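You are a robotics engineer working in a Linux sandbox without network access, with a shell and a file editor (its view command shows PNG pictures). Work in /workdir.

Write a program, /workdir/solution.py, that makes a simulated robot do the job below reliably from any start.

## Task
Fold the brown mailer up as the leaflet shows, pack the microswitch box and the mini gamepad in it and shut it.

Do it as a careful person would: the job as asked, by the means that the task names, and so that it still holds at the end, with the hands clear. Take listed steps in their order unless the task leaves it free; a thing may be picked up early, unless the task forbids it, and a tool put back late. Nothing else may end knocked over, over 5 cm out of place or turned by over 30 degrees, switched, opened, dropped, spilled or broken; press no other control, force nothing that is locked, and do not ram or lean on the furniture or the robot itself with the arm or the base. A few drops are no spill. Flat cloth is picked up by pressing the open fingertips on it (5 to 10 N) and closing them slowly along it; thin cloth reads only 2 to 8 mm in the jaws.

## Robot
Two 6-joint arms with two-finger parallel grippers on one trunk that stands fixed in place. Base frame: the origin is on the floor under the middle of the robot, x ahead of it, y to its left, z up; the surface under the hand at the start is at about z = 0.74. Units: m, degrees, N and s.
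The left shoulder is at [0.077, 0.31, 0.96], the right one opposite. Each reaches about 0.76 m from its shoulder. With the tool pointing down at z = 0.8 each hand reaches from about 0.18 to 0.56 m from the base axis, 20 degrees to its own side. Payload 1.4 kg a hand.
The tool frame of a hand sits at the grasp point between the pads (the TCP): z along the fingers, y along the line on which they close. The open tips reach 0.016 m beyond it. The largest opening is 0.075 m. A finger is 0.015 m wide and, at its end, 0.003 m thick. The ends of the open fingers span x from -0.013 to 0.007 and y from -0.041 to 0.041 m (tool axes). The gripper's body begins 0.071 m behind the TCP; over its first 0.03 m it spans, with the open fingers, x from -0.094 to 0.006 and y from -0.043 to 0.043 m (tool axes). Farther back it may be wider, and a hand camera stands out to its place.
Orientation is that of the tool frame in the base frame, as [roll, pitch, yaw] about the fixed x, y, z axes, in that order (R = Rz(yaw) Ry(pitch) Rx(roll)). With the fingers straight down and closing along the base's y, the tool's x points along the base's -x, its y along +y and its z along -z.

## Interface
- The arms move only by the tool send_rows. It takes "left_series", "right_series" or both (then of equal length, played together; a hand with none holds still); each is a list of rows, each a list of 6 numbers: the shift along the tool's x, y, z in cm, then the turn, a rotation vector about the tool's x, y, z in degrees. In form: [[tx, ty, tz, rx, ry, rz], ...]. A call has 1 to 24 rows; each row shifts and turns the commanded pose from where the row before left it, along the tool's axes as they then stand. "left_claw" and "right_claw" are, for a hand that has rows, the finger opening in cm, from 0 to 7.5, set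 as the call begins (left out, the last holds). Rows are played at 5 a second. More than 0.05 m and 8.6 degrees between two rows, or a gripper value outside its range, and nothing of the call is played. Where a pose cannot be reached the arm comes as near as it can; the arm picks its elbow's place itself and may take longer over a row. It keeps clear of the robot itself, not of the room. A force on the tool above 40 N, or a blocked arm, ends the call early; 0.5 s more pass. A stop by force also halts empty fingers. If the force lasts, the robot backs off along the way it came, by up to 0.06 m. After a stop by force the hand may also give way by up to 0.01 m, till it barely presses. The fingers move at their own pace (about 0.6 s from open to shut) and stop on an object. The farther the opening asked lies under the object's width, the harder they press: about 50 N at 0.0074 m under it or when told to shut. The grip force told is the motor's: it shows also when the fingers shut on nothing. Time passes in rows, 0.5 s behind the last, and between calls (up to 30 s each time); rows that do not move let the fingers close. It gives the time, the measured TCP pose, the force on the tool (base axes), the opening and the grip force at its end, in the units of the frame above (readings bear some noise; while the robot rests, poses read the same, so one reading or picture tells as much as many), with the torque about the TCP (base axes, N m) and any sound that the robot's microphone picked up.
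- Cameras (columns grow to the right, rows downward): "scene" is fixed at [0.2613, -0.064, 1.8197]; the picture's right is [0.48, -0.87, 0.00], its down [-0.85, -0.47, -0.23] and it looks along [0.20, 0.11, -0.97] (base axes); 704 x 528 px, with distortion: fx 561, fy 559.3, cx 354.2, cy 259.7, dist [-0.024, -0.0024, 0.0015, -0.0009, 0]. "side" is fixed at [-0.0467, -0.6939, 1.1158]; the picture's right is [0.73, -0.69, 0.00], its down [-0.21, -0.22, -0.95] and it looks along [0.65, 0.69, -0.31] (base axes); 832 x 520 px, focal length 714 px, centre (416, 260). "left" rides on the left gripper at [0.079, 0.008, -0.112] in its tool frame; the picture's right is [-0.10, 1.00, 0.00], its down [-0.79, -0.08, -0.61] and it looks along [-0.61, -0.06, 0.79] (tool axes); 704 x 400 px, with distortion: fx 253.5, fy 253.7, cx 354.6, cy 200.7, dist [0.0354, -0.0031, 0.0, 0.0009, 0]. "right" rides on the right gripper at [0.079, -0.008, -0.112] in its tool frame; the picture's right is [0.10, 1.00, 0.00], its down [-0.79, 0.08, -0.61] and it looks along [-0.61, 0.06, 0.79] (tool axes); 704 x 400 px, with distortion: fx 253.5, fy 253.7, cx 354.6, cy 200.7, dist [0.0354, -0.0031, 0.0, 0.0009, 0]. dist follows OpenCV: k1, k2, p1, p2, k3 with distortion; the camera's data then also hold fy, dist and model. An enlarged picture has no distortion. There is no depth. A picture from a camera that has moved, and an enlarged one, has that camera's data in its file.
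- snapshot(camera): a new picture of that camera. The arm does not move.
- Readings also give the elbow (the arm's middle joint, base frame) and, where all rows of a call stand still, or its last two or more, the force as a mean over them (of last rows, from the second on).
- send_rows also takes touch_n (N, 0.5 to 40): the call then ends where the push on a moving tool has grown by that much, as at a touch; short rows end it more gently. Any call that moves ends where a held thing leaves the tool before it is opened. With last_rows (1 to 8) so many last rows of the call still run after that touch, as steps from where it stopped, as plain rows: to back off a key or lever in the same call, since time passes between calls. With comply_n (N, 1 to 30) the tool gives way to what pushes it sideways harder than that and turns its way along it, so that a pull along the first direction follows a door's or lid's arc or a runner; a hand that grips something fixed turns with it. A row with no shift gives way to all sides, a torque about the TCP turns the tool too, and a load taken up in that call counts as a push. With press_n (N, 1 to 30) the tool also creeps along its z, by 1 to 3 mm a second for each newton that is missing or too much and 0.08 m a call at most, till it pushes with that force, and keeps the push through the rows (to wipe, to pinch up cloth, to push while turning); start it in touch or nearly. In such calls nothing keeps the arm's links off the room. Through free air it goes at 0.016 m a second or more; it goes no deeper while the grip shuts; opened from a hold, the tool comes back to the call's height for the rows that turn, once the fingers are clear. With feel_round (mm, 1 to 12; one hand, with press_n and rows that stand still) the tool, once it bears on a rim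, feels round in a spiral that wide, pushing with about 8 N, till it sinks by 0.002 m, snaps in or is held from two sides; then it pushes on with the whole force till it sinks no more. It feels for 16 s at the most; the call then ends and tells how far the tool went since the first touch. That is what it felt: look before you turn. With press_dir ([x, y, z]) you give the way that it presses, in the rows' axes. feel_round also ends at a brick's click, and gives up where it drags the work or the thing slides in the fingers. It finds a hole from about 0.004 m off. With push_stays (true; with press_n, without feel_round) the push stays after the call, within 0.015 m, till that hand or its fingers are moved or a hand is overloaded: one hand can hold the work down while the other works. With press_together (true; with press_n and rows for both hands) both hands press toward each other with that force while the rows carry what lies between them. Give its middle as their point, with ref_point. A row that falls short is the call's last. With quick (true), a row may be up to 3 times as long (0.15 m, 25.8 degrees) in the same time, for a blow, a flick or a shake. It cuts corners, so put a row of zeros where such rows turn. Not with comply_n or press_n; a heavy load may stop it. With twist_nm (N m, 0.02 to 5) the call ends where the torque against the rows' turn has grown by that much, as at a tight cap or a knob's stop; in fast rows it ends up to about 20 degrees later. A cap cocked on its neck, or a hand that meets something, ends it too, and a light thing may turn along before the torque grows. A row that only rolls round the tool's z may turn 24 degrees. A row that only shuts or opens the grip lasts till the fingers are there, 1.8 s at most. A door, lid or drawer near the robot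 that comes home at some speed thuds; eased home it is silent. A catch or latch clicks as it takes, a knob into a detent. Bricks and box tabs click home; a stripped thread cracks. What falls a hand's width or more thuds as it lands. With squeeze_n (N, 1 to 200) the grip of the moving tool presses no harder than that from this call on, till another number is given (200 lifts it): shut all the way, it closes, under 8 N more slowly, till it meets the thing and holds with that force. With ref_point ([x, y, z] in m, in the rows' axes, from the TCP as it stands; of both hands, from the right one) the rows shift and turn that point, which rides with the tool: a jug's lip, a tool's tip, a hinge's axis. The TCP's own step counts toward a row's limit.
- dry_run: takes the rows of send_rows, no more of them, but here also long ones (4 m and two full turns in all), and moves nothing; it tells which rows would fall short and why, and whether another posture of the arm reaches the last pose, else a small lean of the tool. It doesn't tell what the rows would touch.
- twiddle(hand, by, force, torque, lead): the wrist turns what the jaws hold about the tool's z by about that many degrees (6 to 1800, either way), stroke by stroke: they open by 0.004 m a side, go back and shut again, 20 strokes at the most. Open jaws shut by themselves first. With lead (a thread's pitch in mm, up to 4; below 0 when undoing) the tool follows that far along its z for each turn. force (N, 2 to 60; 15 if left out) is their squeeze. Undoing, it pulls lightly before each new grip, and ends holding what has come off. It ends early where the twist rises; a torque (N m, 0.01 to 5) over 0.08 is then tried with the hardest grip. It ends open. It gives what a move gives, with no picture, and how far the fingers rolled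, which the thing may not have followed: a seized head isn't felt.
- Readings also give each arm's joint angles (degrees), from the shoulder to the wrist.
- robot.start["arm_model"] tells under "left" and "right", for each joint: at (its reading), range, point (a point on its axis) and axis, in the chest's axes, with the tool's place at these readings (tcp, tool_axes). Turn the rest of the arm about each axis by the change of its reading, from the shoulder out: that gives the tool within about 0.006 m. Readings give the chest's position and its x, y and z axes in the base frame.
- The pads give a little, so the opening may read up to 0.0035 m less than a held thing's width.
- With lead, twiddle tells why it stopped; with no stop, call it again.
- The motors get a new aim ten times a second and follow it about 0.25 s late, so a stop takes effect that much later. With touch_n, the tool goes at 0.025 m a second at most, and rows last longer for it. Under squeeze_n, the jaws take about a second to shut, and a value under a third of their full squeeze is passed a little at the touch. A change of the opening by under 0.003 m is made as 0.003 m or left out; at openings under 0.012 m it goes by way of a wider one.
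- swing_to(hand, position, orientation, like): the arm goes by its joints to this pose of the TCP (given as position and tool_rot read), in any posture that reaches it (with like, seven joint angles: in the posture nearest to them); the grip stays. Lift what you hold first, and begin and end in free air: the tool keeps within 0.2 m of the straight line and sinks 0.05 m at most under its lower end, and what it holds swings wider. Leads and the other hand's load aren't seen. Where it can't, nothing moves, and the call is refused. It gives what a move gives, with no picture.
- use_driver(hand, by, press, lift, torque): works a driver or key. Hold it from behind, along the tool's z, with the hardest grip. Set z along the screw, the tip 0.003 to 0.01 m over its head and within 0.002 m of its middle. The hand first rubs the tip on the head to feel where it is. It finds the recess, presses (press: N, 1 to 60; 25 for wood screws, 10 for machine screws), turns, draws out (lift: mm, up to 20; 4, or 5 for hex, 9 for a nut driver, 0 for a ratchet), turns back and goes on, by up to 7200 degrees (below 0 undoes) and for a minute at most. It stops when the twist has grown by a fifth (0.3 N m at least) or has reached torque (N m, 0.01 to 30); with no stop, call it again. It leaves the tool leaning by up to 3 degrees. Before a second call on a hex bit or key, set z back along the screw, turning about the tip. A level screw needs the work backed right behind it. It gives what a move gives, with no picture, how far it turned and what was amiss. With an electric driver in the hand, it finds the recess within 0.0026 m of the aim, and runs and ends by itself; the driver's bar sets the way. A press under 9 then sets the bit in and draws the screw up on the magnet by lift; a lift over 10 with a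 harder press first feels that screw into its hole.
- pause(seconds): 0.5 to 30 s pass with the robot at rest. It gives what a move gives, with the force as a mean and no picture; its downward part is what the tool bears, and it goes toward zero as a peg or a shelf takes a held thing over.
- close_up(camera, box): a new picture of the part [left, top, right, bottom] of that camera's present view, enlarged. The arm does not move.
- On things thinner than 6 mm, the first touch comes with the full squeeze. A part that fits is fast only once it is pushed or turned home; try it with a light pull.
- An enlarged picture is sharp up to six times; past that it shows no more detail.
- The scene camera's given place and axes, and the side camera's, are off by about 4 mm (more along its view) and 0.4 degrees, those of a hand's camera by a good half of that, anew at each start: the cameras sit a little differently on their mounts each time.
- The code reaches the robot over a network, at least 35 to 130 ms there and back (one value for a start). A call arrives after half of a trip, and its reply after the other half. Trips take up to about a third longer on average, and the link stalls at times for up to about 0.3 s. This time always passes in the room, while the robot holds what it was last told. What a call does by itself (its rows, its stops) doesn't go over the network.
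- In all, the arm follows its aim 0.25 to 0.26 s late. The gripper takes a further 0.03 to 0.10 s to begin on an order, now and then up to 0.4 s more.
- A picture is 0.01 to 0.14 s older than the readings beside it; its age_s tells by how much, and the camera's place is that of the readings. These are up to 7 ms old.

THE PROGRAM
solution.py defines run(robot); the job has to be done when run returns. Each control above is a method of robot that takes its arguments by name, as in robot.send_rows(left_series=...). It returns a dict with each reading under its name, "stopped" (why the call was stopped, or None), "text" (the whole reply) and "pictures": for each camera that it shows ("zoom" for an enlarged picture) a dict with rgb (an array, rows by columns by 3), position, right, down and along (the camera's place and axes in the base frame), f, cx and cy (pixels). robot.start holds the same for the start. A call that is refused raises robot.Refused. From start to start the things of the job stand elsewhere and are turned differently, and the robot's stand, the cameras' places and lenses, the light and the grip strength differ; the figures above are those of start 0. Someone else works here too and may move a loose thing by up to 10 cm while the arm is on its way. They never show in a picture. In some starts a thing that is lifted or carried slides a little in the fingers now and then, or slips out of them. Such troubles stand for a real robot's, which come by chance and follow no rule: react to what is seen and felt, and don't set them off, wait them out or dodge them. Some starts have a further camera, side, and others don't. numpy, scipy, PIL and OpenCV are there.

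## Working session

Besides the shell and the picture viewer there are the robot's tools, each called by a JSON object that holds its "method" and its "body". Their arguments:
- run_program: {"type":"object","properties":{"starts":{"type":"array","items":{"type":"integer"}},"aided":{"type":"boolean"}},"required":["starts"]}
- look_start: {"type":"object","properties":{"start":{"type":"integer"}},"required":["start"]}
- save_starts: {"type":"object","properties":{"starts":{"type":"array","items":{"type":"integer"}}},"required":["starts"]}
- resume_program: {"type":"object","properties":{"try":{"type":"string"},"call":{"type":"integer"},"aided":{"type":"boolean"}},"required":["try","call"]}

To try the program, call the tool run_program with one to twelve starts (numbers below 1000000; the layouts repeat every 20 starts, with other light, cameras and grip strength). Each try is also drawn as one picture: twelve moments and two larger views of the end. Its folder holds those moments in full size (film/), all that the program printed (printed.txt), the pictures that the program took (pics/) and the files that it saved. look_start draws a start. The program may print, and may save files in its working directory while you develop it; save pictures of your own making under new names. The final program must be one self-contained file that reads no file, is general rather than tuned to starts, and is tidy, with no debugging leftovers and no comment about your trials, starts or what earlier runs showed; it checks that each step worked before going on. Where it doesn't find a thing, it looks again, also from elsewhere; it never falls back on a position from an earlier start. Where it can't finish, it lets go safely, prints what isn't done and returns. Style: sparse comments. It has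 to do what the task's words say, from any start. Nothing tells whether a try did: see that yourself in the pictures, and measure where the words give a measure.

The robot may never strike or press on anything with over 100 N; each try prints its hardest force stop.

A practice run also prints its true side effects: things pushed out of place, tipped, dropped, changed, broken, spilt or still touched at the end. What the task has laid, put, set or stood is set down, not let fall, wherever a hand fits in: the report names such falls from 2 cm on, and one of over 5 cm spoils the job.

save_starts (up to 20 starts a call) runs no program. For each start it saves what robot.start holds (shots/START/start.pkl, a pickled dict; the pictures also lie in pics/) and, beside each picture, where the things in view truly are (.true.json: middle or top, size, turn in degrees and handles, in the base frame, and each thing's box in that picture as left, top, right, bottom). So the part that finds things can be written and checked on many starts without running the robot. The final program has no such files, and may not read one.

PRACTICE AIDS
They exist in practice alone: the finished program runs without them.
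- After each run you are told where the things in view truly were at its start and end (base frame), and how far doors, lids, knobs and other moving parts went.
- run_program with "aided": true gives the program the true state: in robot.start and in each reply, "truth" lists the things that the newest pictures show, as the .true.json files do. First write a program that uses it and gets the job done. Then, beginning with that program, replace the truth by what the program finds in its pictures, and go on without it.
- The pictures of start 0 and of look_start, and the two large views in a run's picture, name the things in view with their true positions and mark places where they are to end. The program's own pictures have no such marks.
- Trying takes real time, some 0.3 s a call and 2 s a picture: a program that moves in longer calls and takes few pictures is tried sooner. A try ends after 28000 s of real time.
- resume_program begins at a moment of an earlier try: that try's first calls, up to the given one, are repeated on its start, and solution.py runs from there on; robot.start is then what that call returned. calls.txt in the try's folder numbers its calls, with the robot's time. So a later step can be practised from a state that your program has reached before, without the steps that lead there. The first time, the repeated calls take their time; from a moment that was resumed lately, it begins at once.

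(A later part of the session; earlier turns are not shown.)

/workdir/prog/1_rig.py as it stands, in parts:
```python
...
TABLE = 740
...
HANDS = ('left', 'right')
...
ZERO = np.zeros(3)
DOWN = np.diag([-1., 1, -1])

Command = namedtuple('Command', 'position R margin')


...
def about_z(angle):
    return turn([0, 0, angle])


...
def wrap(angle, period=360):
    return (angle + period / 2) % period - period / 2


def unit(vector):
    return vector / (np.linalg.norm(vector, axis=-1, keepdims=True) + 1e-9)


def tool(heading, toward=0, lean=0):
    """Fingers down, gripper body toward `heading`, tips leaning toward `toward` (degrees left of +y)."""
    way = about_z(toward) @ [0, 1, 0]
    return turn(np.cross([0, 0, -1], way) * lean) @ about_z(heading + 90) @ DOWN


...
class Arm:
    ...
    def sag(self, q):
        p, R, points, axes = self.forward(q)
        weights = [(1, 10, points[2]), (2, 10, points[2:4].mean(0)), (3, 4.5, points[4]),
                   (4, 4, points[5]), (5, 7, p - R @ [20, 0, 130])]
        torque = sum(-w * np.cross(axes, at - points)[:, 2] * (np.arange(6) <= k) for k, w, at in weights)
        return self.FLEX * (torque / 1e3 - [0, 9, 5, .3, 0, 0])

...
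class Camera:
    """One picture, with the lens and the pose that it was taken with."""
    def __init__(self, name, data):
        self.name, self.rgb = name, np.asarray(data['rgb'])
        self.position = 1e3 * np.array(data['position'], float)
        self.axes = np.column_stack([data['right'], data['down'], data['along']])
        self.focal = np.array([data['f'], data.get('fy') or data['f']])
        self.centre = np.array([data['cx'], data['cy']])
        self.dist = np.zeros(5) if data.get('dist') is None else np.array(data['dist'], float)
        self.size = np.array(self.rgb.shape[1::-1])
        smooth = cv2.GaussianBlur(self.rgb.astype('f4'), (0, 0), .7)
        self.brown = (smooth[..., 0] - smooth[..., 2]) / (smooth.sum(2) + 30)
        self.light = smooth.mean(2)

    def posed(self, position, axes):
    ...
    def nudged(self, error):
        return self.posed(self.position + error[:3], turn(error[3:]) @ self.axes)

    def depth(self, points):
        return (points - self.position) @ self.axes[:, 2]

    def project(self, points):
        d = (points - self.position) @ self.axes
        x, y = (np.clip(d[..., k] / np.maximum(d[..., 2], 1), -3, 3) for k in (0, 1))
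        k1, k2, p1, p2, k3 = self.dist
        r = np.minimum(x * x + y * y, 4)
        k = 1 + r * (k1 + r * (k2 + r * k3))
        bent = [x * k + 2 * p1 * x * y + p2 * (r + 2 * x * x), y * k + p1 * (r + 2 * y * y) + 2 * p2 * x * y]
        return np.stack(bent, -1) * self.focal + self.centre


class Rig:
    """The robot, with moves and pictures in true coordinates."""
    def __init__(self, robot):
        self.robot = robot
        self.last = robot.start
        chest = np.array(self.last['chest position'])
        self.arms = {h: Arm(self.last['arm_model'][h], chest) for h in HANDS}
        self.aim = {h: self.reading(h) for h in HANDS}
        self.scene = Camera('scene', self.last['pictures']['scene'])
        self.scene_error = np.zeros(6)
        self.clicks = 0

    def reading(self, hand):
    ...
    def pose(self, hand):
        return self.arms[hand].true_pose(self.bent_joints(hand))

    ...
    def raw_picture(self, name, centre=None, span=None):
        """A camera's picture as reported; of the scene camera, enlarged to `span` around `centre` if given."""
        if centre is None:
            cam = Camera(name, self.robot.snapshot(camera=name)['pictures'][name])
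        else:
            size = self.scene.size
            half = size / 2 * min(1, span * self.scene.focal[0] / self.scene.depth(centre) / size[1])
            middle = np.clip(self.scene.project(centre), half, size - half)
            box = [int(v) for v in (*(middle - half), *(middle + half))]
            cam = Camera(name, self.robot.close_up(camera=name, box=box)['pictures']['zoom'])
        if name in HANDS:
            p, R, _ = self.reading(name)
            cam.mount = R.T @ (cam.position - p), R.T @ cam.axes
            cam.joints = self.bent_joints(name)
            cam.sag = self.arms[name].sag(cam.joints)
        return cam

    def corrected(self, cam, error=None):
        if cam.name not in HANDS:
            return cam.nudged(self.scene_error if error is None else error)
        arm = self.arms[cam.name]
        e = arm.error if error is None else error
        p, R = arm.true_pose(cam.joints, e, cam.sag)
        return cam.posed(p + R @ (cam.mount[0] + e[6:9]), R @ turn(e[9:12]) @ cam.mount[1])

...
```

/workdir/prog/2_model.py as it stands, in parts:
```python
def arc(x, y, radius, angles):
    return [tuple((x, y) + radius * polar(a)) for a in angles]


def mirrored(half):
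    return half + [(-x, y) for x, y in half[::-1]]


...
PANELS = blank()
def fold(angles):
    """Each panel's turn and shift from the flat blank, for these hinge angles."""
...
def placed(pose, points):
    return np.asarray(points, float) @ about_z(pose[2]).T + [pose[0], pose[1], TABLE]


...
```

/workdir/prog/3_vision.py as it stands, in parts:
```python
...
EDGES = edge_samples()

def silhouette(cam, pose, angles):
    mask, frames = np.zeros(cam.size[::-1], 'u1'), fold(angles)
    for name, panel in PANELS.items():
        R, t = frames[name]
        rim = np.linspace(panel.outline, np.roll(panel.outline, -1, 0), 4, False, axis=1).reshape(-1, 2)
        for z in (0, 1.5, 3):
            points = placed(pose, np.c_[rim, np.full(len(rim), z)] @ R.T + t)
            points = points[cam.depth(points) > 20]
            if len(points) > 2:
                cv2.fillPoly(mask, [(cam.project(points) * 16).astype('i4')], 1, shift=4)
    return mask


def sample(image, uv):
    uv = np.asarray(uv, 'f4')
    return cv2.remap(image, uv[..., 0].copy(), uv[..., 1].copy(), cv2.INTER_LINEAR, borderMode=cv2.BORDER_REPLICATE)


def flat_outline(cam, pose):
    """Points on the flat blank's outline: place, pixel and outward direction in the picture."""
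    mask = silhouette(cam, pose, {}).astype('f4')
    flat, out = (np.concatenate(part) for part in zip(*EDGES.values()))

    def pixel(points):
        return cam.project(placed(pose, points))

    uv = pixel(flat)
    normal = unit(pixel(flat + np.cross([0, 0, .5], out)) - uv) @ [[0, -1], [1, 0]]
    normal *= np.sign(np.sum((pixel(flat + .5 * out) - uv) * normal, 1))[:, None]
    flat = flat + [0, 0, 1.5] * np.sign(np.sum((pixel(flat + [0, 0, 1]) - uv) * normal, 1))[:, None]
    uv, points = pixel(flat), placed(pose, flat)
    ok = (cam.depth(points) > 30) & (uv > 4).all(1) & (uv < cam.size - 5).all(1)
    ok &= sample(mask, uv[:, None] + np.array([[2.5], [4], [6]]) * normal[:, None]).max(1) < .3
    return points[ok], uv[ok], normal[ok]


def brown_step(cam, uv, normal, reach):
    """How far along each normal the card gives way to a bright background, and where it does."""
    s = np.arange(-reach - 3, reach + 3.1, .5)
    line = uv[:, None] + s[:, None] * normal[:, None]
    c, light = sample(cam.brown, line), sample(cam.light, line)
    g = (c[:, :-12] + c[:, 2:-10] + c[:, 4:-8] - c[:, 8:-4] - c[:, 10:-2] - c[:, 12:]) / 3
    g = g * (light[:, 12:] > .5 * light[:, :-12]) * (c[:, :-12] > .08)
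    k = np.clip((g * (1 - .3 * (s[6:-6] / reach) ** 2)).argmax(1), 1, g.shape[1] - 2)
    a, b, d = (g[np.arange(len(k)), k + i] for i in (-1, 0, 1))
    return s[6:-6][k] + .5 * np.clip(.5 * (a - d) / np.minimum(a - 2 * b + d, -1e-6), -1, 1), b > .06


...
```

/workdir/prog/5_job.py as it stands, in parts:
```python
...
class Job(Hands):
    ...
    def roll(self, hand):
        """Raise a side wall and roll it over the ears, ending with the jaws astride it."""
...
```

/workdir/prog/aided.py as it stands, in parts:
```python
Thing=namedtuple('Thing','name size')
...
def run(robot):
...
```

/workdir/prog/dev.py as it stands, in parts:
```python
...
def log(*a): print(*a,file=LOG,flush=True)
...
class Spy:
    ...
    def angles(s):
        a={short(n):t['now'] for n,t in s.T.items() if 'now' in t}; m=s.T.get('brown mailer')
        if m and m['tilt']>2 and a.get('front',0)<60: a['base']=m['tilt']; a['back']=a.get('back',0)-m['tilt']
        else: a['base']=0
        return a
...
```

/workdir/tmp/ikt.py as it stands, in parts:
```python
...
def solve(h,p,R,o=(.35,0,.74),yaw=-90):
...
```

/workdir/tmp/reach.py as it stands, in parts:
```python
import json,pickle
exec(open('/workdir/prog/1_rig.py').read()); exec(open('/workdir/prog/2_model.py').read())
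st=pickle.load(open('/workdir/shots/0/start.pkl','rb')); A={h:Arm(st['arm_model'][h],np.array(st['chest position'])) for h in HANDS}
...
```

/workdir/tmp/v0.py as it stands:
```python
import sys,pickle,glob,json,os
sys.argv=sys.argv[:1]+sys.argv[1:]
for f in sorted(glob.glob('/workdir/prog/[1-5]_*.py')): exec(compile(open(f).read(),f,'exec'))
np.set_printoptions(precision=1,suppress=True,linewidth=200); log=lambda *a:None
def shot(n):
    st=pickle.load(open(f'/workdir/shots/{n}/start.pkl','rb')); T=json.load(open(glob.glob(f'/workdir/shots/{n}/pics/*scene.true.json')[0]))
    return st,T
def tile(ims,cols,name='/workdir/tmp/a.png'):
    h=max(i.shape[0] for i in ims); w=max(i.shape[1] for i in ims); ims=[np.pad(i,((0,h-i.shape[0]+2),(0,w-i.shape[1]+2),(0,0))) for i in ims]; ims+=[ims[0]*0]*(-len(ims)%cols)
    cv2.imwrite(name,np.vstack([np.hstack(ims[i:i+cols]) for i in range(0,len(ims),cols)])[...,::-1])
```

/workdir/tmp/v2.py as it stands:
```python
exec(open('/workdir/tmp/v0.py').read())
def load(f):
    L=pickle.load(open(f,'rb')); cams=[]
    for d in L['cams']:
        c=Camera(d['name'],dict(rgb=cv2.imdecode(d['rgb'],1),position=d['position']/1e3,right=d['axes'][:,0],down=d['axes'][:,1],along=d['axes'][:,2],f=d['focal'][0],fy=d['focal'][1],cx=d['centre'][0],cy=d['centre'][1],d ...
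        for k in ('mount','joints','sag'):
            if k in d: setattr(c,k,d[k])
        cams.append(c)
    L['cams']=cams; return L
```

View /workdir/tmp/a.png

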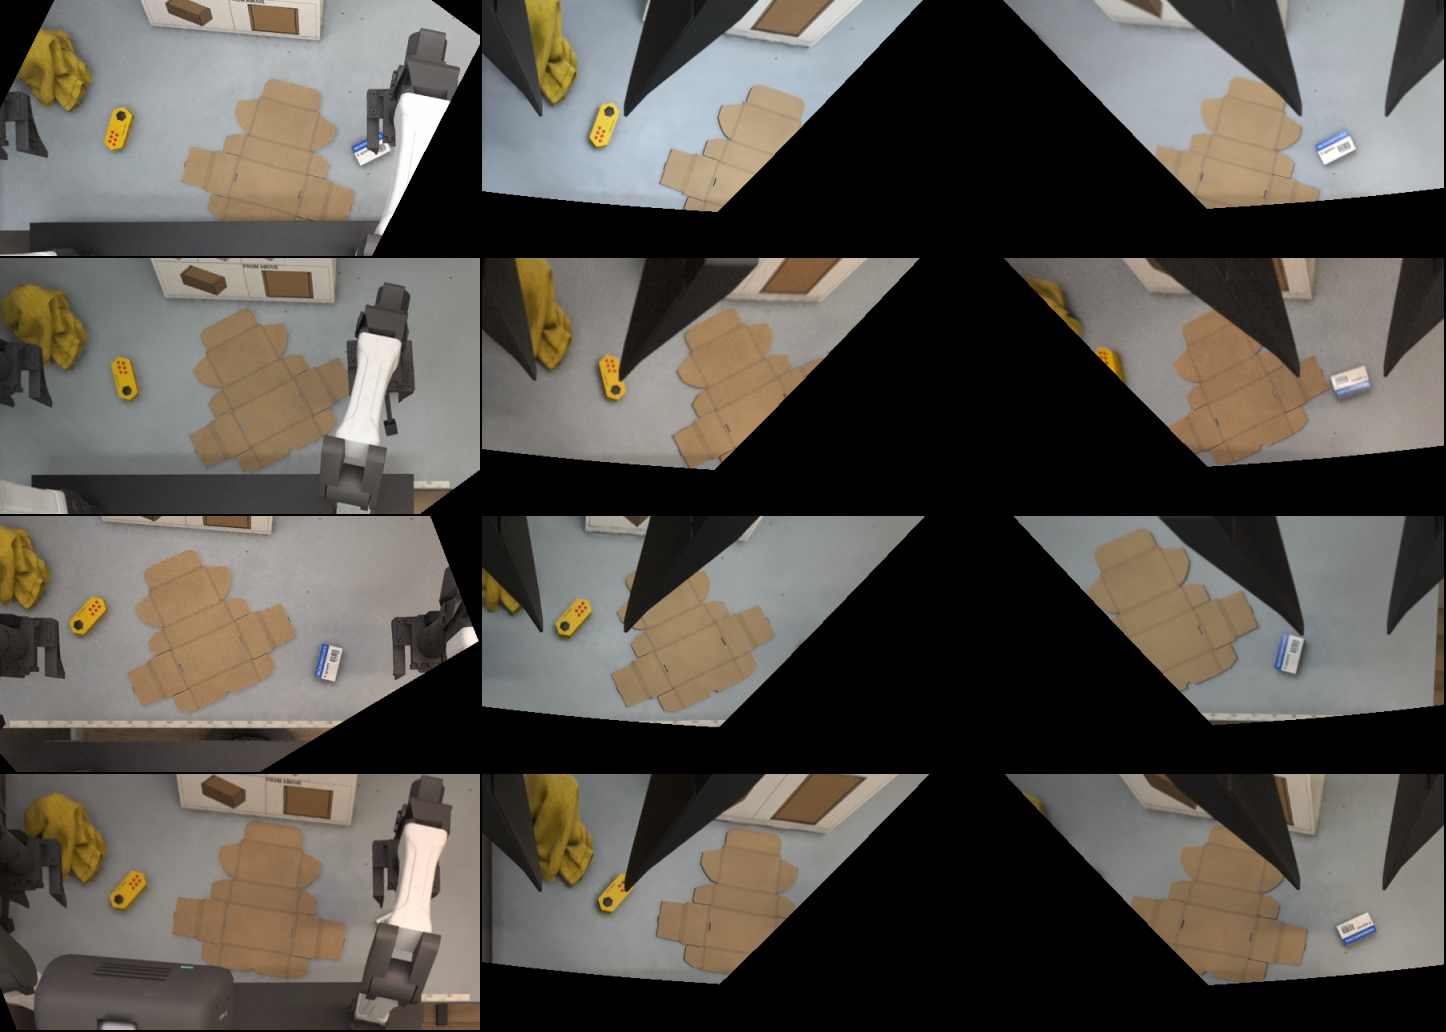

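```bash
cd /workdir; cat > tmp/v5.py <<'E'
exec(open('/workdir/tmp/v2.py').read())
np.set_printoptions(precision=2)
def white(c):
    G=np.stack(np.meshgrid(np.arange(300,580,5.),np.arange(-450,450,5.),[TABLE]),-1)[:,:,0]; uv=c.project(G); ok=(c.depth(G)>30)&(uv>0).all(-1)&(uv<c.size-1).all(-1)
    v=sample(c.rgb,uv)[ok].astype(float); v=v[v.sum(1)>.6*np.percentile(v.sum(1),70)]; b=(v[:,0]-v[:,2])/v.sum(1)
    return np.median(v[b<np.percentile(b,50)],0)
S={}
def feats(v): 
    r,g,b=v.T; return np.c_[(r+g+b)/3,(r-b)/(r+g+b+.2),(g-b)/np.maximum(r-b,.05)]
def add(k,c,P,w,sel=None):
    uv=c.project(P); ok=(c.depth(P)>30)&(uv>0).all(-1)&(uv<c.size-1).all(-1)
    if ok.mean()<.99: return
    f=feats(sample(c.rgb,uv[None])[0]/w)
    if sel: f=f[sel(f)]
    if len(f)>10: S.setdefault(k,[]).append(np.median(f,0))
def rect(t,a,b,z):
    g=np.stack(np.meshgrid(np.linspace(-a,a,15),np.linspace(-b,b,15),[z]),-1).reshape(-1,3); return placed([*(1e3*np.array(t['centre'][:2])),t['yaw']],g)
D=[(L['cams'],L['T']) for L in map(load,sorted(glob.glob('/workdir/runs/082*/look_004.pkl')))]
for n in range(20):
    st,T=shot(n); D.append(([Camera(k,st['pictures'][k]) for k in ('scene','left','right')],{t['name']:t for t in T['things']}))
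for cams,T in D:
    for c in cams:
        try: w=white(c)
        except Exception: continue
        S.setdefault('white',[]).append([w.mean(),*(w/w.mean())[[0,2]]])
        if 'brown mailer' in T: add('card',c,rect(T['brown mailer'],80,80,3),w,lambda f:f[:,1]>.1)
        if 'mini gamepad' in T: add('pad',c,rect(T['mini gamepad'],45,18,17),w,lambda f:f[:,1]>.2)
        if 'microswitch box' in T:
            add('blue',c,rect(T['microswitch box'],40,24,17),w,lambda f:f[:,1]<-.06); add('boxwhite',c,rect(T['microswitch box'],40,24,17),w,lambda f:(f[:,1]>-.03)&(f[:,0]>.9))
        if 'yellow t-shirt' in T: add('shirt',c,rect(T['yellow t-shirt'],30,30,25),w,lambda f:f[:,1]>.2)
        if c.name!='scene': S.setdefault('finger',[]).append(np.median(feats(c.rgb[340:390,300:400].reshape(-1,3)/w),0))
for k,v in S.items(): print(k,len(v),*np.percentile(v,[0,5,50,95,100],axis=0).T)
print(D[0][1]['microswitch box'],D[0][1]['mini gamepad'])
E
python3 tmp/v5.py 2>&1 | grep -v -i warn
```

```text
Traceback (most recent call last):
  File "/workdir/tmp/v5.py", line 30, in <module>
    if 'yellow t-shirt' in T: add('shirt',c,rect(T['yellow t-shirt'],30,30,25),w,lambda f:f[:,1]>.2)
                                            ~~~~^^^^^^^^^^^^^^^^^^^^^^^^^^^^^^
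  File "/workdir/tmp/v5.py", line 17, in rect
    g=np.stack(np.meshgrid(np.linspace(-a,a,15),np.linspace(-b,b,15),[z]),-1).reshape(-1,3); return placed([*(1e3*np.array(t['centre'][:2])),t['yaw']],g)
                                                                                                                                             ~^^^^^^^
KeyError: 'yaw'
```

```bash
cd /workdir; sed -i "s/t\['yaw'\]\],g)/t.get('yaw',0)],g)/" tmp/v5.py; python3 tmp/v5.py 2>&1 | grep -v -i warn | cut -c1-600
```

```text
white 84 [110.   130.33 151.5  192.97 234.33] [0.89 0.93 0.99 1.05 1.07] [0.9  0.95 1.   1.07 1.09]
card 55 [0.69 0.73 0.83 0.92 0.94] [0.14 0.14 0.16 0.16 0.18] [0.49 0.5  0.52 0.55 0.55]
pad 60 [0.44 0.63 0.86 0.96 0.98] [0.3  0.32 0.39 0.44 0.49] [0.7  0.72 0.74 0.76 0.79]
blue 54 [0.64 0.68 0.8  1.1  1.17] [-0.37 -0.29 -0.19 -0.09 -0.08] [-11.29  -9.41  -7.28  -5.04  -4.45]
boxwhite 64 [1.   1.07 1.38 1.59 1.8 ] [-0.02 -0.    0.03  0.04  0.06] [-1.24 -0.14  0.43  0.54  0.81]
shirt 10 [0.45 0.45 0.55 0.66 0.67] [0.32 0.32 0.34 0.35 0.35] [0.72 0.72 0.72 0.73 0.74]
finger 56 [0.18 0.19 0.24 0.34 0.4 ] [0.   0.01 0.03 0.04 0.05] [0.05 0.07 0.23 0.43 0.44]
{'name': 'microswitch box', 'centre': [0.338, -0.325, 0.748], 'size': [0.084, 0.052, 0.017], 'yaw': -64.0, 'tilt': 0, 'foot_top_z': [0.74, 0.757]} {'name': 'mini gamepad', 'centre': [0.39, 0.297, 0.748], 'size': [0.11, 0.048, 0.017], 'yaw': 163.0, 'tilt': 0, 'foot_top_z': [0.74, 0.757]}
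```

```bash
cd /workdir; cat > tmp/v6.py <<'E'
exec(open('/workdir/tmp/v2.py').read())
ims=[]
for f in sorted(glob.glob('/workdir/runs/082*/look_004.pkl'))[:4]:
    L=load(f)
    for n,k in (('mini gamepad',1),('microswitch box',2)):
        t=L['T'][n]; g=np.stack(np.meshgrid(np.arange(-80,80,.5),np.arange(-55,55,.5),[17]),-1)[:,:,0]; P=placed([*(1e3*np.array(t['centre'][:2])),t['yaw']],g)
        c=L['cams'][k]; im=sample(c.rgb,c.project(P)); im[::20,::20]=(0,255,0); ims.append(im)
tile(ims,4)
for n in range(20):
    st,T=shot(n); T={t['name']:t for t in T['things']}; print(n,{k:v for k,v in T.get('mailer leaflet',{}).items() if k!='name' and k!='box'} if n in(4,13) else T.get('mailer leaflet',{}).get('centre'),end='; ')
E
python3 tmp/v6.py
```

```text
0 None; 1 None; 2 None; 3 None; 4 {}; 5 None; 6 None; 7 None; 8 None; 9 None; 10 None; 11 None; 12 None; 13 {}; 14 None; 15 None; 16 None; 17 None; 18 None; 19 None; 
```

View /workdir/tmp/a.png

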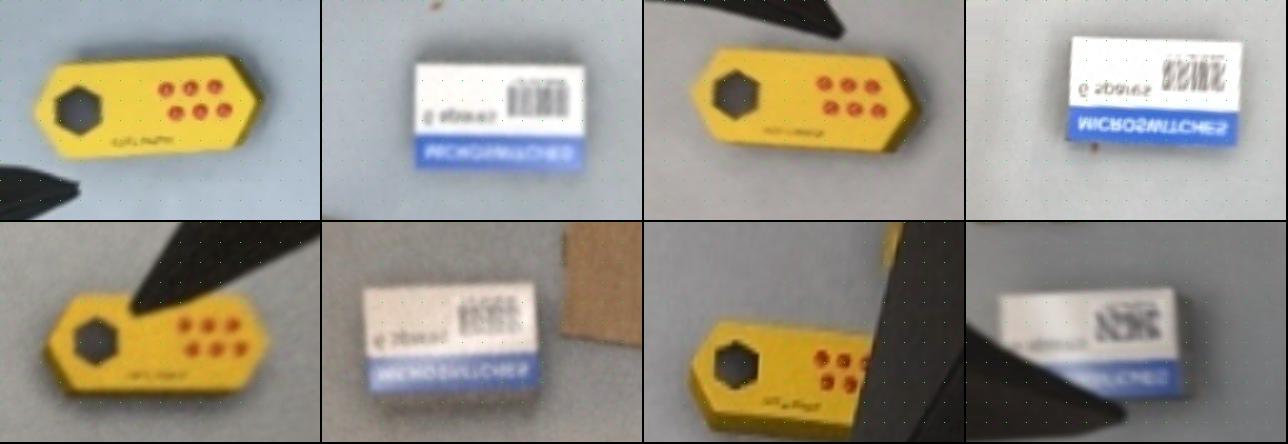

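```bash
cd /workdir; cp prog/3_vision.py tmp/3_old.py; python3 - <<'E'
p='prog/1_rig.py'; s=open(p).read()
s=s.replace('''        smooth = cv2.GaussianBlur(self.rgb.astype('f4'), (0, 0), .7)
        self.brown = (smooth[..., 0] - smooth[..., 2]) / (smooth.sum(2) + 30)
        self.light = smooth.mean(2)
''','''
    def table_colour(self):
        points = plan_points(0)[100:240:3, 85:-85:3]
        colours = sample(self.rgb, self.project(points))[self.sees(points)].astype(float)
        colours = colours[colours.sum(1) > .6 * np.percentile(colours.sum(1), 70)]
        warmth = (colours[:, 0] - colours[:, 2]) / colours.sum(1)
        return np.median(colours[warmth <= np.median(warmth)], 0)

    def classify(self, table):
        """Sort the pixels by their colour relative to the table's."""
        r, g, b = cv2.split(cv2.GaussianBlur((self.rgb / table).astype('f4'), (0, 0), .7))
        total = r + g + b + .2
        self.light, self.brown = np.log(total / 3.2), (r - b) / total
        self.yellow, self.blue = ramp((g - b) / total, .16, .21), ramp(self.brown, -.04, -.09)
        warm = ramp(self.brown, .06, .11)
        self.card, self.dark = warm * (1 - self.yellow), (1 - warm) * ramp(self.light, -.6, -.85)
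''')
s=s.replace('''    def project(self, points):''','''    def sees(self, points):
        uv = self.project(points)
        return (self.depth(points) > 30) & (uv > 3).all(-1) & (uv < self.size - 4).all(-1)

    def project(self, points):''')
s=s.replace('''def tool(heading''','''def ramp(value, low, high):
    return np.clip((value - low) / (high - low), 0, 1)


def sample(image, uv):
    uv = np.asarray(uv, 'f4')
    return cv2.remap(image, uv[..., 0].copy(), uv[..., 1].copy(), cv2.INTER_LINEAR, borderMode=cv2.BORDER_REPLICATE)


def plan_points(height):
    """A grid over the table, with x down its rows."""
    return np.dstack(np.meshgrid(PLAN_X, PLAN_Y, [TABLE + height], indexing='ij'))


def tool(heading''')
s=s.replace('''DOWN = np.diag([-1., 1, -1])
''','''DOWN = np.diag([-1., 1, -1])
CELL = 2
PLAN_X, PLAN_Y = np.arange(100., 720, CELL), np.arange(-620., 620, CELL)
''')
s=s.replace('''        self.scene_error = np.zeros(6)
''','''        self.scene_error = np.zeros(6)
        self.table_colours = {}
''')
s=s.replace('''            cam.sag = self.arms[name].sag(cam.joints)
        return cam
''','''            cam.sag = self.arms[name].sag(cam.joints)
        if name not in self.table_colours:
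            self.table_colours[name] = cam.table_colour()
        cam.classify(self.table_colours[name])
        return cam
''')
open(p,'w').write(s)

old=open('tmp/3_old.py').read()
keep=old[old.index('def silhouette'):]
keep=keep[:keep.index('def sample(')]+keep[keep.index('def flat_outline'):]
keep=keep.replace("    flat, out = (np.concatenate(part) for part in zip(*EDGES.values()))\n","    flat, out = RIM[::2] + [0, 0, 1.5], OUTWARD[::2]\n")
keep=keep.replace("    ok = (cam.depth(points) > 30) & (uv > 4).all(1) & (uv < cam.size - 5).all(1)\n    ok &= sample(","    ok = cam.sees(points) & (sample(").replace("normal[:, None]).max(1) < .3\n","normal[:, None]).max(1) < .3)\n")
keep=keep.replace("    c, light = sample(cam.brown, line), sample(cam.light, line)\n","    c, dark = sample(cam.brown, line), sample(cam.dark, line)\n")
keep=keep.replace("g = g * (light[:, 12:] > .5 * light[:, :-12]) * (c[:, :-12] > .08)","g = g * (dark[:, 12:] < .5) * (c[:, :-12] > .08)")
new='''Thing = namedtuple('Thing', 'name size')
SWITCH, PAD = Thing('microswitch box', (84, 52, 17)), Thing('mini gamepad', (110, 48, 17))


def overhead(cam, image, height):
    points = plan_points(height)
    return sample(image, cam.project(points)) * cam.sees(points)


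def match(layers):
    """The pose at which each layer's outlines stand out best from a band around them in its map, and the score."""
    corners = np.concatenate([outline for _, outlines in layers for outline in outlines])
    radius = np.linalg.norm(corners, axis=1).max() / CELL
    half, band = int(1.2 * radius) + 2, np.ones((2 * int(radius / 9) + 3,) * 2, 'u1')

    def best(yaw):
        response = 0
        for plan, outlines in layers:
            mask = np.zeros((2 * half + 1,) * 2, 'u1')
            for outline in outlines:
                cells = outline @ about_z(yaw)[:2, :2].T / CELL + half
                cv2.fillPoly(mask, [np.round(cells[:, ::-1] * 16).astype('i4')], 1, shift=4)
            around = cv2.dilate(mask, band) - mask
            kernel = mask / mask.sum() - around / around.sum()
            response = response + cv2.filter2D(plan, -1, kernel.astype('f4'), borderType=cv2.BORDER_CONSTANT)
        i, j = np.unravel_index(response.argmax(), response.shape)
        return response[i, j], PLAN_X[i], PLAN_Y[j], yaw

    rough = max(best(yaw) for yaw in range(-180, 180, 12))
    score, *pose = max(best(rough[3] + step) for step in np.arange(-7.5, 8, 1.5))
    return score, np.array(pose)


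def spot_blank(cam):
    return match([(overhead(cam, cam.card, 3), [panel.outline for panel in PANELS.values()])])


def spot_thing(cam, thing, floor=0):
    top = floor + thing.size[2]
    if thing is PAD:
        footprint = np.minimum(overhead(cam, cam.yellow, floor), overhead(cam, cam.yellow, top))
        return match([(footprint, [np.array(mirrored([(41, -24), (55, 0), (41, 24)]))])])
    stripe, label = ([np.array(mirrored([(42, a), (42, b)]))] for a, b in ((7, 26), (-26, 7)))
    return match([(overhead(cam, cam.blue, top), stripe), (overhead(cam, .5 * np.clip(cam.light, -.3, .5), top), label)])


def table_span(cams):
    """From which x to which x the table is free: its near edge, and the foot of what stands behind the mailer."""
    seen = bare = white = 0
    for cam in cams:
        clear = overhead(cam, 1 - cam.dark, 0)
        seen, bare = seen + (overhead(cam, np.ones_like(cam.dark), 0) > 0), bare + clear * overhead(cam, ramp(cam.brown, .1, .06), 0)
    share = bare[:, 110:-110].sum(1) / (seen[:, 110:-110].sum(1) + 50)
    return share


def rim_points(gap=4):
    """Points along both edges of every panel's rim, the outward direction there, and the panel's number."""
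    rows = []
    for number, panel in enumerate(PANELS.values()):
        corners = panel.outline[::1 if cv2.contourArea(panel.outline, True) > 0 else -1].astype(float)
        for a, b in zip(corners, np.roll(corners, -1, 0)):
            n, (u, v) = int(np.linalg.norm(b - a) / gap), unit(b - a)
            rows += [(*(a + (k + .5) / n * (b - a)), z, v, -u, 0, number) for k in range(n) for z in (0, 3)]
    rows = np.array(rows)
    return rows[:, :3], rows[:, 3:6], rows[:, 6].astype(int)


def panel_masks():
    masks = np.zeros((len(PANELS), 1100, 1100), 'u1')
    for mask, panel in zip(masks, PANELS.values()):
        cv2.fillPoly(mask, [np.round(2 * panel.outline + 550).astype('i4')], 1)
    return masks > 0


RIM, OUTWARD, OWNER = rim_points()
MASKS = panel_masks()


def panel_frames(pose, angles):
    frames = fold(angles)
    turns, shifts = (np.array(part) for part in zip(*(frames[name] for name in PANELS)))
    return about_z(pose[2]) @ turns, placed(pose, shifts)


def folded(frames, flat, owner):
    return np.einsum('nij,nj->ni', frames[0][owner], flat) + frames[1][owner]


def cast(eye, points, frames):
    """For rays from the eye through these points: whether card lies before the point, and whether behind it."""
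    before, behind = np.zeros((2, len(points)), bool)
    for mask, R, t in zip(MASKS, *frames):
        start, ray = (eye - t) @ R, (points - eye) @ R
        for face in (0, 3):
            u = (face - start[2]) / (ray[:, 2] + 1e-9)
            column, row = np.clip(2 * (start[:2] + u[:, None] * ray[:, :2]) + 550.5, 0, 1099).astype(int).T
            hit = mask[row, column] & (u > 0)
            before, behind = before | hit & (u < 1), behind | hit & (u > 1)
    return before, behind


class Edges:
    """The rim points that one picture should show, and the evidence for an edge at each step across them."""
    REACH = 30

    def __init__(self, cam, pose, angles):
        frames = panel_frames(pose, angles)
        points = folded(frames, RIM + .8 * OUTWARD + (RIM - 1.5) * [0, 0, .2], OWNER)
        hidden, backed = cast(cam.position, points, frames)
        self.cam, self.index = cam, np.flatnonzero(cam.sees(points) & ~hidden)
        flat, out, self.owner = RIM[self.index], OUTWARD[self.index], OWNER[self.index]
        self.uv, along, outward = (cam.project(folded(frames, flat + step, self.owner))
                                   for step in (0, np.cross([0, 0, 1], out), out + (flat - 1.5) * [0, 0, .2]))
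        scale = np.maximum(cam.focal[0] / cam.depth(points[self.index]), .8)[:, None]
        normal = unit(along - self.uv) @ [[0, -1], [1, 0]]
        normal *= np.sign(np.sum((outward - self.uv) * normal, 1))[:, None]
        self.across = normal / scale
        self.weight = np.minimum(np.linalg.norm(along - self.uv, axis=1) / scale[:, 0], 1) * cam.trust
        line = self.uv[:, None] + np.arange(-self.REACH - 3, self.REACH + 4)[:, None] * (normal * scale)[:, None]
        self.edge, self.misfit = self.evidence(line, backed[self.index, None])

    def evidence(self, line, backed):
        if not len(line):
            return np.zeros((2, 0, 2 * self.REACH + 1), 'f4')
        card, dark, light = (sample(image, line) for image in (self.cam.card, self.cam.dark, self.cam.light))
        dark = np.maximum(dark, ((line < 1) | (line > self.cam.size - 2)).any(2))

        def at(image, k):
            return image[:, 3 + k:image.shape[1] - 3 + k]

        inside, clear = at(card, -3), 1 - np.maximum(at(dark, 3), at(dark, -3))
        outline = np.maximum(at(card, -1) - at(card, 1) + inside - at(card, 3), 0) / 2
        step = abs(at(light, 1) - at(light, -1))
        shade = np.maximum(inside, at(card, 3) * backed) * step / (step + .12)
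        edge = clear * np.where(backed, .7 * shade, .75 * outline + .35 * shade)
        misfit = .4 * (1 - inside - at(dark, -3)) + .15 * ~backed * at(card, 3)
        return edge.astype('f4'), misfit.astype('f4')

    def shifts(self, cam, pose, angles):
        uv = cam.project(folded(panel_frames(pose, angles), RIM[self.index], self.owner))
        return np.sum((uv - self.uv) * self.across, 1)

    def scores(self, shifts, blur, weight=1):
        """The total evidence for each row of shifts."""
        if not len(self.index):
            return np.zeros(len(shifts))
        size = 2 * int(blur) + 1
        peaks = cv2.GaussianBlur(cv2.dilate(self.edge, np.ones((1, size))), (2 * size + 1, 1), blur * .7)
        table = (peaks - .7 * peaks.mean(1, keepdims=True) - self.misfit) * (self.weight * weight)[:, None]
        steps = np.clip(shifts + self.REACH + .5, 0, 2 * self.REACH).astype(int)
        return table[np.arange(len(table)), steps].sum(1)

    def nearest(self, width):
        """The offset of the edge near each point, and how sure it is."""
        offsets = np.arange(-self.REACH, self.REACH + 1)
        votes = self.edge ** 3 * np.exp(-.5 * (offsets / width) ** 2)
        total = votes.sum(1) + 1e-6
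        return votes @ offsets / total, self.weight * total / (total + .15)


class Fit:
    """The mailer's pose and some of its hinge angles, fitted to the edges in several pictures."""

    def __init__(self, cams, pose, angles, hinges):
        self.cams, self.fixed, self.hinges = cams, angles, hinges
        self.state = np.array([*pose, *(angles.get(name, 0) for name in hinges)], float)
        self.expected = self.state.copy()

    def model(self, state):
        return state[:3], {**self.fixed, **dict(zip(self.hinges, state[3:]))}

    def edges(self, state):
        """Each picture's edges, and their shift for a unit change of each value."""
        for cam in self.cams:
            edges = Edges(cam, *self.model(state))
            yield edges, np.array([edges.shifts(cam, *self.model(state + step)) for step in np.eye(len(state))])

    def search(self, state, steps, blur, weights=np.ones(len(PANELS))):
        """The best of these small steps away from `state`, and its score."""
        score = sum(edges.scores(steps @ slopes, blur * edges.cam.slack, weights[edges.owner])
                    for edges, slopes in self.edges(state))
        spread = np.r_[12, 12, 6, np.full(len(self.hinges), 18)]
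        score = score - 2 * np.log1p(((state + steps - self.expected) / spread) ** 2).sum(1)
        return score.max(), state + steps[score.argmax()]

    def place(self, state, reach, weights=np.ones(len(PANELS))):
        grid = np.stack(np.meshgrid(*[np.linspace(-reach, reach, 13)] * 3), -1).reshape(-1, 3) * [1, 1, .45]
        return self.search(state, np.pad(grid, ((0, 0), (0, len(self.hinges)))), max(1, reach / 7), weights)

    def swing(self, k, offsets):
        axis = np.eye(len(self.state))[3 + k]
        starts = [self.state + offset * axis for offset in offsets]
        found = [self.search(start, np.outer(np.arange(-7, 7.1, .5), axis), 1.3) for start in starts if -12 < start[3 + k] < 130]
        self.state = max(found, key=lambda pair: pair[0])[1]

    def polish(self, width):
        """One joint step for all values, in which each picture's camera may be a little off."""
        n = len(self.state)
        matrix, vector = np.diag(np.r_[.05, .05, .1, np.full(n - 3, .02)]), np.zeros(n)
        errors = []
        for edges, slopes in self.edges(self.state):
            cam, model = edges.cam, self.model(self.state)
            loose = np.repeat([.6, .04 if cam.name == 'scene' else .2], 3) * cam.slack ** 1.5
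            J = np.vstack([slopes, [edges.shifts(cam.nudged(step), *model) for step in np.diag(loose)]])
            offset, weight = edges.nearest(width * (1 + cam.slack) / 2)
            H, g = (J * weight / 6) @ J.T, (J * weight / 6) @ offset
            inverse = np.linalg.inv(H[n:, n:] + np.eye(6))
            g[n:] -= cam.strayed
            matrix += H[:n, :n] - H[:n, n:] @ inverse @ H[n:, :n]
            vector += g[:n] - H[:n, n:] @ inverse @ g[n:]
            errors.append((cam, loose, inverse, H[n:, :n], g[n:]))
        step = np.linalg.solve(matrix, vector)
        self.state, self.cams = self.state + step, []
        for cam, loose, inverse, H, g in errors:
            error = inverse @ (g - H @ step)
            self.cams.append(cam.nudged(error * loose))
            self.cams[-1].strayed = cam.strayed + error

    def quality(self):
        """The share of the outline that lies on an edge, in the picture where that is best."""
        views = [Edges(cam, *self.model(self.state)) for cam in self.cams]
        return max(edges.scores(np.zeros((1, len(edges.index))), 1.5)[0] / (edges.weight.sum() + 60) for edges in views)


def measure(cams, pose, angles, hinges, holder=None):
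    """The mailer's pose and hinge angles as the pictures show them, and how well these fit."""
    for cam in cams:
        cam.slack, cam.trust = (1, 1) if cam.name == 'scene' else (3, .3) if cam.name == holder else (1.7, .7)
        cam.strayed = np.zeros(6)
    moving = {None: False}
    for name, panel in PANELS.items():
        moving[name] = name in hinges or moving[panel.parent]
    fit = Fit(cams, pose, angles, hinges)
    fit.state = fit.place(fit.state, 22, np.array([.15 if moving[name] else 1 for name in PANELS]))[1]
    fit.state = fit.place(fit.state, 7, np.array([.15 if moving[name] else 1 for name in PANELS]))[1]
    for k in range(len(hinges)):
        fit.swing(k, range(-98, 99, 14))
    fit.state = fit.place(fit.state, 7)[1]
    for k in range(len(hinges)):
        fit.swing(k, (0,))
    for width in (3, 2.5, 2, 1.5, 1.5):
        fit.polish(width)
    return *fit.model(fit.state), fit.quality()


'''
open('prog/3_vision.py','w').write(new+keep)
E
cat > tmp/v2.py <<'E'
exec(open('/workdir/tmp/v0.py').read())
WHITE={}
def load(f,raw=False):
    L=pickle.load(open(f,'rb')); cams=[]; run=os.path.dirname(f)
    for d in L['cams']:
        c=Camera(d['name'],dict(rgb=cv2.imdecode(d['rgb'],1),position=d['position']/1e3,right=d['axes'][:,0],down=d['axes'][:,1],along=d['axes'][:,2],f=d['focal'][0],fy=d['focal'][1],cx=d['centre'][0],cy=d['centre'][1],dist=d['dist']))
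        for k in ('mount','joints','sag'):
            if k in d: setattr(c,k,d[k])
        if 'white' in L: w=L['white'][c.name]
        else:
            n=int(run.split('start')[1])
            if n<20 and (run,c.name) not in WHITE: WHITE[run,c.name]=Camera(c.name,shot(n)[0]['pictures'][c.name]).table_colour()
            if (run,c.name) not in WHITE: WHITE[run,c.name]=c.table_colour()
            w=WHITE[run,c.name]
        c.classify(w); cams.append(c)
    L['cams']=cams; return L
def draw(c,pose,angles,h=400):
    im=cv2.resize(c.rgb,None,fx=2,fy=2); c.trust=1; e=Edges(c,pose,angles)
    for u in e.uv: cv2.circle(im,(int(2*u[0]+.5),int(2*u[1]+.5)),1,(0,255,0),-1)
    return cv2.resize(im,(int(c.size[0]*h/c.size[1]),h),interpolation=cv2.INTER_AREA)
E
cat > tmp/v7.py <<'E'
exec(open('/workdir/tmp/v2.py').read())
import time
D=[(f[-19:-13],L['cams'],L['T']) for f in sorted(glob.glob('/workdir/runs/082*/look_004.pkl')) for L in [load(f)]]
for n in range(20):
    st,T=shot(n); C=[Camera(k,st['pictures'][k]) for k in ('scene','left','right')]
    for c in C: c.classify(c.table_colour())
    D.append((n,C,{t['name']:t for t in T['things']}))
for n,C,T in D:
    out=[]; t0=time.time()
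    for name,f,per in (('brown mailer',spot_blank,360),('mini gamepad',lambda c:spot_thing(c,PAD),180),('microswitch box',lambda c:spot_thing(c,SWITCH),180)):
        t=T.get(name); R=[f(c) for c in C]; s=''
        for sc,p in R:
            e=np.hypot(*(p[:2]-1e3*np.array(t['centre'][:2]))) if t else -1; s+=' %.2f%s'%(sc,'?' if e<0 else '!' if e>25 or abs(wrap(p[2]-t['yaw'],per))>8 else ' ')
        out.append(s)
    print(n,'|'.join(out),'%.1f'%(time.time()-t0))
E
python3 tmp/v7.py
```

```text
tart22  0.92  0.51  0.72 | 0.76  0.62  0.00!| 0.71  0.11! 1.04  5.1
tart23  0.90  0.61! 0.77 | 0.78  0.62  0.07!| 1.05  0.09! 1.04  5.2
tart24  0.96  0.69  0.85 | 0.77  0.67  0.21!| 0.19! 0.10! 0.88  5.2
tart25  0.93  0.62! 0.71!| 0.82  0.52! 0.00!| 0.70  0.23! 0.75  5.2
tart26  0.97  0.79  0.64!| 0.78  0.61! 0.00!| 1.07  0.08! 1.05  5.1
tart29  0.96  0.82  0.86!| 0.82  0.61  0.54!| 0.52! 0.10! 0.90  5.2
tart33  0.96  0.71  0.87 | 0.78  0.56! 0.00!| 0.18! 0.11! 1.08  5.0
tart35  0.96  0.84  0.79 | 0.55! 0.70  0.00!| 1.08  0.10! 0.91  5.1
0  0.70  0.41! 0.70 | 0.83  0.52! 0.69 | 1.06  0.08! 0.94! 5.1
1  0.95  0.83  0.71!| 0.77  0.52! 0.00!| 1.08  0.11! 0.93  5.2
2  0.86  0.80  0.56!| 0.54! 0.67! 0.00!| 1.06  1.02! 1.10  5.3
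3  0.82  0.81  0.85 | 0.53! 0.61! 0.62!| 0.82  0.95  1.06  5.3
4  0.96  0.91  0.55!| 0.46! 0.66  0.00!| 1.08  1.07  0.85! 5.2
5  0.58  0.63! 0.69 | 0.76  0.64  0.63!| 1.07  0.15! 1.05  5.1
6  0.90  0.85  0.70!| 0.71  0.56! 0.79!| 0.29! 0.09! 1.00! 5.2
7  0.65  0.71  0.76 | 0.80  0.55! 0.59!| 1.08  0.10! 0.36! 5.3
8  0.64  0.73! 0.77 | 0.74  0.53! 0.77!| 1.06  0.14! 1.04  4.9
9  0.86  0.83  0.82 | 0.44! 0.64  0.61!| 1.04  0.35  1.10  4.2
10  0.94  0.80  0.80 | 0.65  0.68  0.16!| 1.07  0.09! 1.00! 3.8
11  0.62  0.72! 0.85 | 0.54! 0.71! 0.75!| 1.01  0.85! 1.07  3.8
12  0.91  0.65! 0.59!| 0.74  0.55! 0.00!| 1.05  0.08! 0.88  3.8
13  0.71  0.84  0.79 | 0.57! 0.66  0.65 | 1.10  1.11  1.06  4.5
14  0.66  0.80! 0.71 | 0.74  0.64! 0.00!| 0.58  0.99! 1.06  5.3
15  0.59  0.85  0.86 | 0.30! 0.67  0.52!| 1.09  1.06! 1.11  5.4
16  0.73  0.70  0.75 | 0.65  0.62  0.65!| 1.03  0.41! 1.03  5.4
17  0.81  0.84  0.48!| 0.53! 0.61  0.00!| 1.08  1.01! 0.62  5.5
18  0.58  0.75! 0.93 | 0.77  0.56! 0.69 | 1.09  0.10! 1.06  5.4
19  0.62  0.89  0.82 | 0.71  0.66  0.74 | 0.13! 0.81  1.04  5.5
```

```bash
cd /workdir; python3 - <<'E'
p='prog/3_vision.py'; s=open(p).read()
s=s.replace("        response = 0\n        for plan","        response = 1\n        for plan")
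s=s.replace("            response = response + cv2.filter2D(plan, -1, kernel.astype('f4'), borderType=cv2.BORDER_CONSTANT)\n","            response = response * cv2.filter2D(plan, -1, kernel.astype('f4'), borderType=cv2.BORDER_CONSTANT).clip(0)\n")
s=s.replace("        return response[i, j], PLAN_X[i]","        return response[i, j] ** (1 / len(layers)), PLAN_X[i]")
s=s.replace("        return match([(footprint, [np.array(mirrored([(41, -24), (55, 0), (41, 24)]))])])","""        return match([(footprint, [np.array(mirrored([(41, -24), (55, 0), (41, 24)]))]),
                      (overhead(cam, cam.dark, top), [np.array(arc(-33, 0, 12, range(30, 360, 60)))])])""")
s=s.replace("overhead(cam, .5 * np.clip(cam.light, -.3, .5), top)","overhead(cam, ramp(cam.light, -.2, .4), top)")
open(p,'w').write(s)
E
cat > tmp/v7.py <<'E'
exec(open('/workdir/tmp/v2.py').read())
import time
D=[]
for f in sorted(glob.glob('/workdir/runs/082*/look_004.pkl')):
    L=load(f); ck=pickle.load(open(f.replace('look_004','ck_21'),'rb')); st=shot(0)[0]
    class R: start=st
    rig=Rig(R); rig.scene_error=ck['scene_error']
    for h in HANDS: rig.arms[h].error=ck['err'][h]
    D.append((f[-15:-13],[rig.corrected(c) for c in L['cams']],L['T'],ck['job']['shift'][:2]))
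for n in range(20):
    st,T=shot(n); C=[Camera(k,st['pictures'][k]) for k in ('scene',)]
    for c in C: c.classify(c.table_colour())
    D.append((n,C,{t['name']:t for t in T['things']},0))
for n,C,T,sh in D:
    out=[]; t0=time.time()
    for name,f,per in (('mini gamepad',lambda c:spot_thing(c,PAD),180),('microswitch box',lambda c:spot_thing(c,SWITCH),180)):
        t=T.get(name); R=[f(c) for c in C]; s=''
        for sc,p in R:
            e=np.hypot(*(p[:2]-sh-1e3*np.array(t['centre'][:2]))) if t else -1; s+=' %.2f%s'%(sc,'?' if e<0 else '!' if e>25 else '(%d,%d)'%(e,wrap(p[2]-t['yaw'],per)))
        out.append(s)
    print(n,'|'.join(out),end='\n' if len(C)>1 or n%4==3 else ' ; ')
E
python3 tmp/v7.py
```

```text
22  0.47(2,-2) 0.48(5,-2) 0.00!| 0.50(2,1) 0.00! 0.69(3,1)
23  0.47(7,1) 0.36(3,1) 0.07!| 0.69(3,1) 0.00! 0.65(6,0)
24  0.38(0,5) 0.43(2,5) 0.12!| 0.00! 0.00! 0.61(2,-2)
25  0.50(3,-5) 0.40(1,-5) 0.00!| 0.51(3,-1) 0.17! 0.54(4,2)
26  0.51(7,1) 0.48(5,1) 0.00!| 0.71(6,-1) 0.00! 0.69(3,-1)
29  0.49(2,-3) 0.40(3,-3) 0.35!| 0.20(7,21) 0.00! 0.64(6,-3)
33  0.39(4,1) 0.45(5,1) 0.00!| 0.09! 0.00! 0.72(2,0)
35  0.39(14,-28) 0.49(13,-4) 0.00!| 0.69(6,0) 0.00! 0.63(5,2)
0  0.54(5,4)| 0.70(1,-1) ; 1  0.45(2,-4)| 0.73(3,1) ; 2  0.30!| 0.68(21,1) ; 3  0.36(19,-42)| 0.52(5,2)
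4  0.23!| 0.73(8,1) ; 5  0.49(9,-5)| 0.71(9,-1) ; 6  0.57(4,1)| 0.26(6,-1) ; 7  0.51(9,-1)| 0.74(2,1)
8  0.48(1,6)| 0.67(4,0) ; 9  0.35!| 0.65(2,0) ; 10  0.54(8,-4)| 0.76(7,1) ; 11  0.26!| 0.59(8,0)
12  0.29(10,0)| 0.69(7,1) ; 13  0.38!| 0.73(6,0) ; 14  0.52(16,3)| 0.42(13,-1) ; 15  0.38!| 0.75(9,0)
16  0.43(5,0)| 0.64(11,0) ; 17  0.24!| 0.68(4,0) ; 18  0.40(11,-4)| 0.75(10,0) ; 19  0.46(4,-2)| 0.00!
```

```bash
cd /workdir; sed -i 's/(overhead(cam, cam.dark, top), \[np.array(arc(-33, 0, 12, range(30, 360, 60)))\])/(overhead(cam, -cam.yellow, top), [np.array(arc(-34, 0, 11, range(30, 360, 60)))])/' prog/3_vision.py; python3 tmp/v7.py | cut -d'|' -f1,2,3,4,5 | sed -E 's/\|[^;]*(;|$)/;/g'
```

```text
22  0.69(5,0) 0.65(8,0) 0.00!;
23  0.74(5,-2) 0.63(2,-2) 0.15!;
24  0.66(2,0) 0.74(3,0) 0.26!;
25  0.72(3,-2) 0.62(1,-2) 0.00!;
26  0.72(8,1) 0.70(6,-3) 0.00!;
29  0.75(2,-3) 0.65(4,-3) 0.35!;
33  0.66(1,1) 0.67(4,1) 0.00!;
35  0.53(15,12) 0.73(15,3) 0.00!;
0  0.80(5,0); 1  0.72(2,-4); 2  0.33!; 3  0.33!;
4  0.30!; 5  0.75(9,-2); 6  0.76(6,1); 7  0.72(5,2);
8  0.70(2,3); 9  0.34!; 10  0.71(8,-1); 11  0.34!;
12  0.60(10,-3); 13  0.35!; 14  0.74(14,6); 15  0.32!;
16  0.69(5,-2); 17  0.35!; 18  0.67(11,-3); 19  0.71(6,2);
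```

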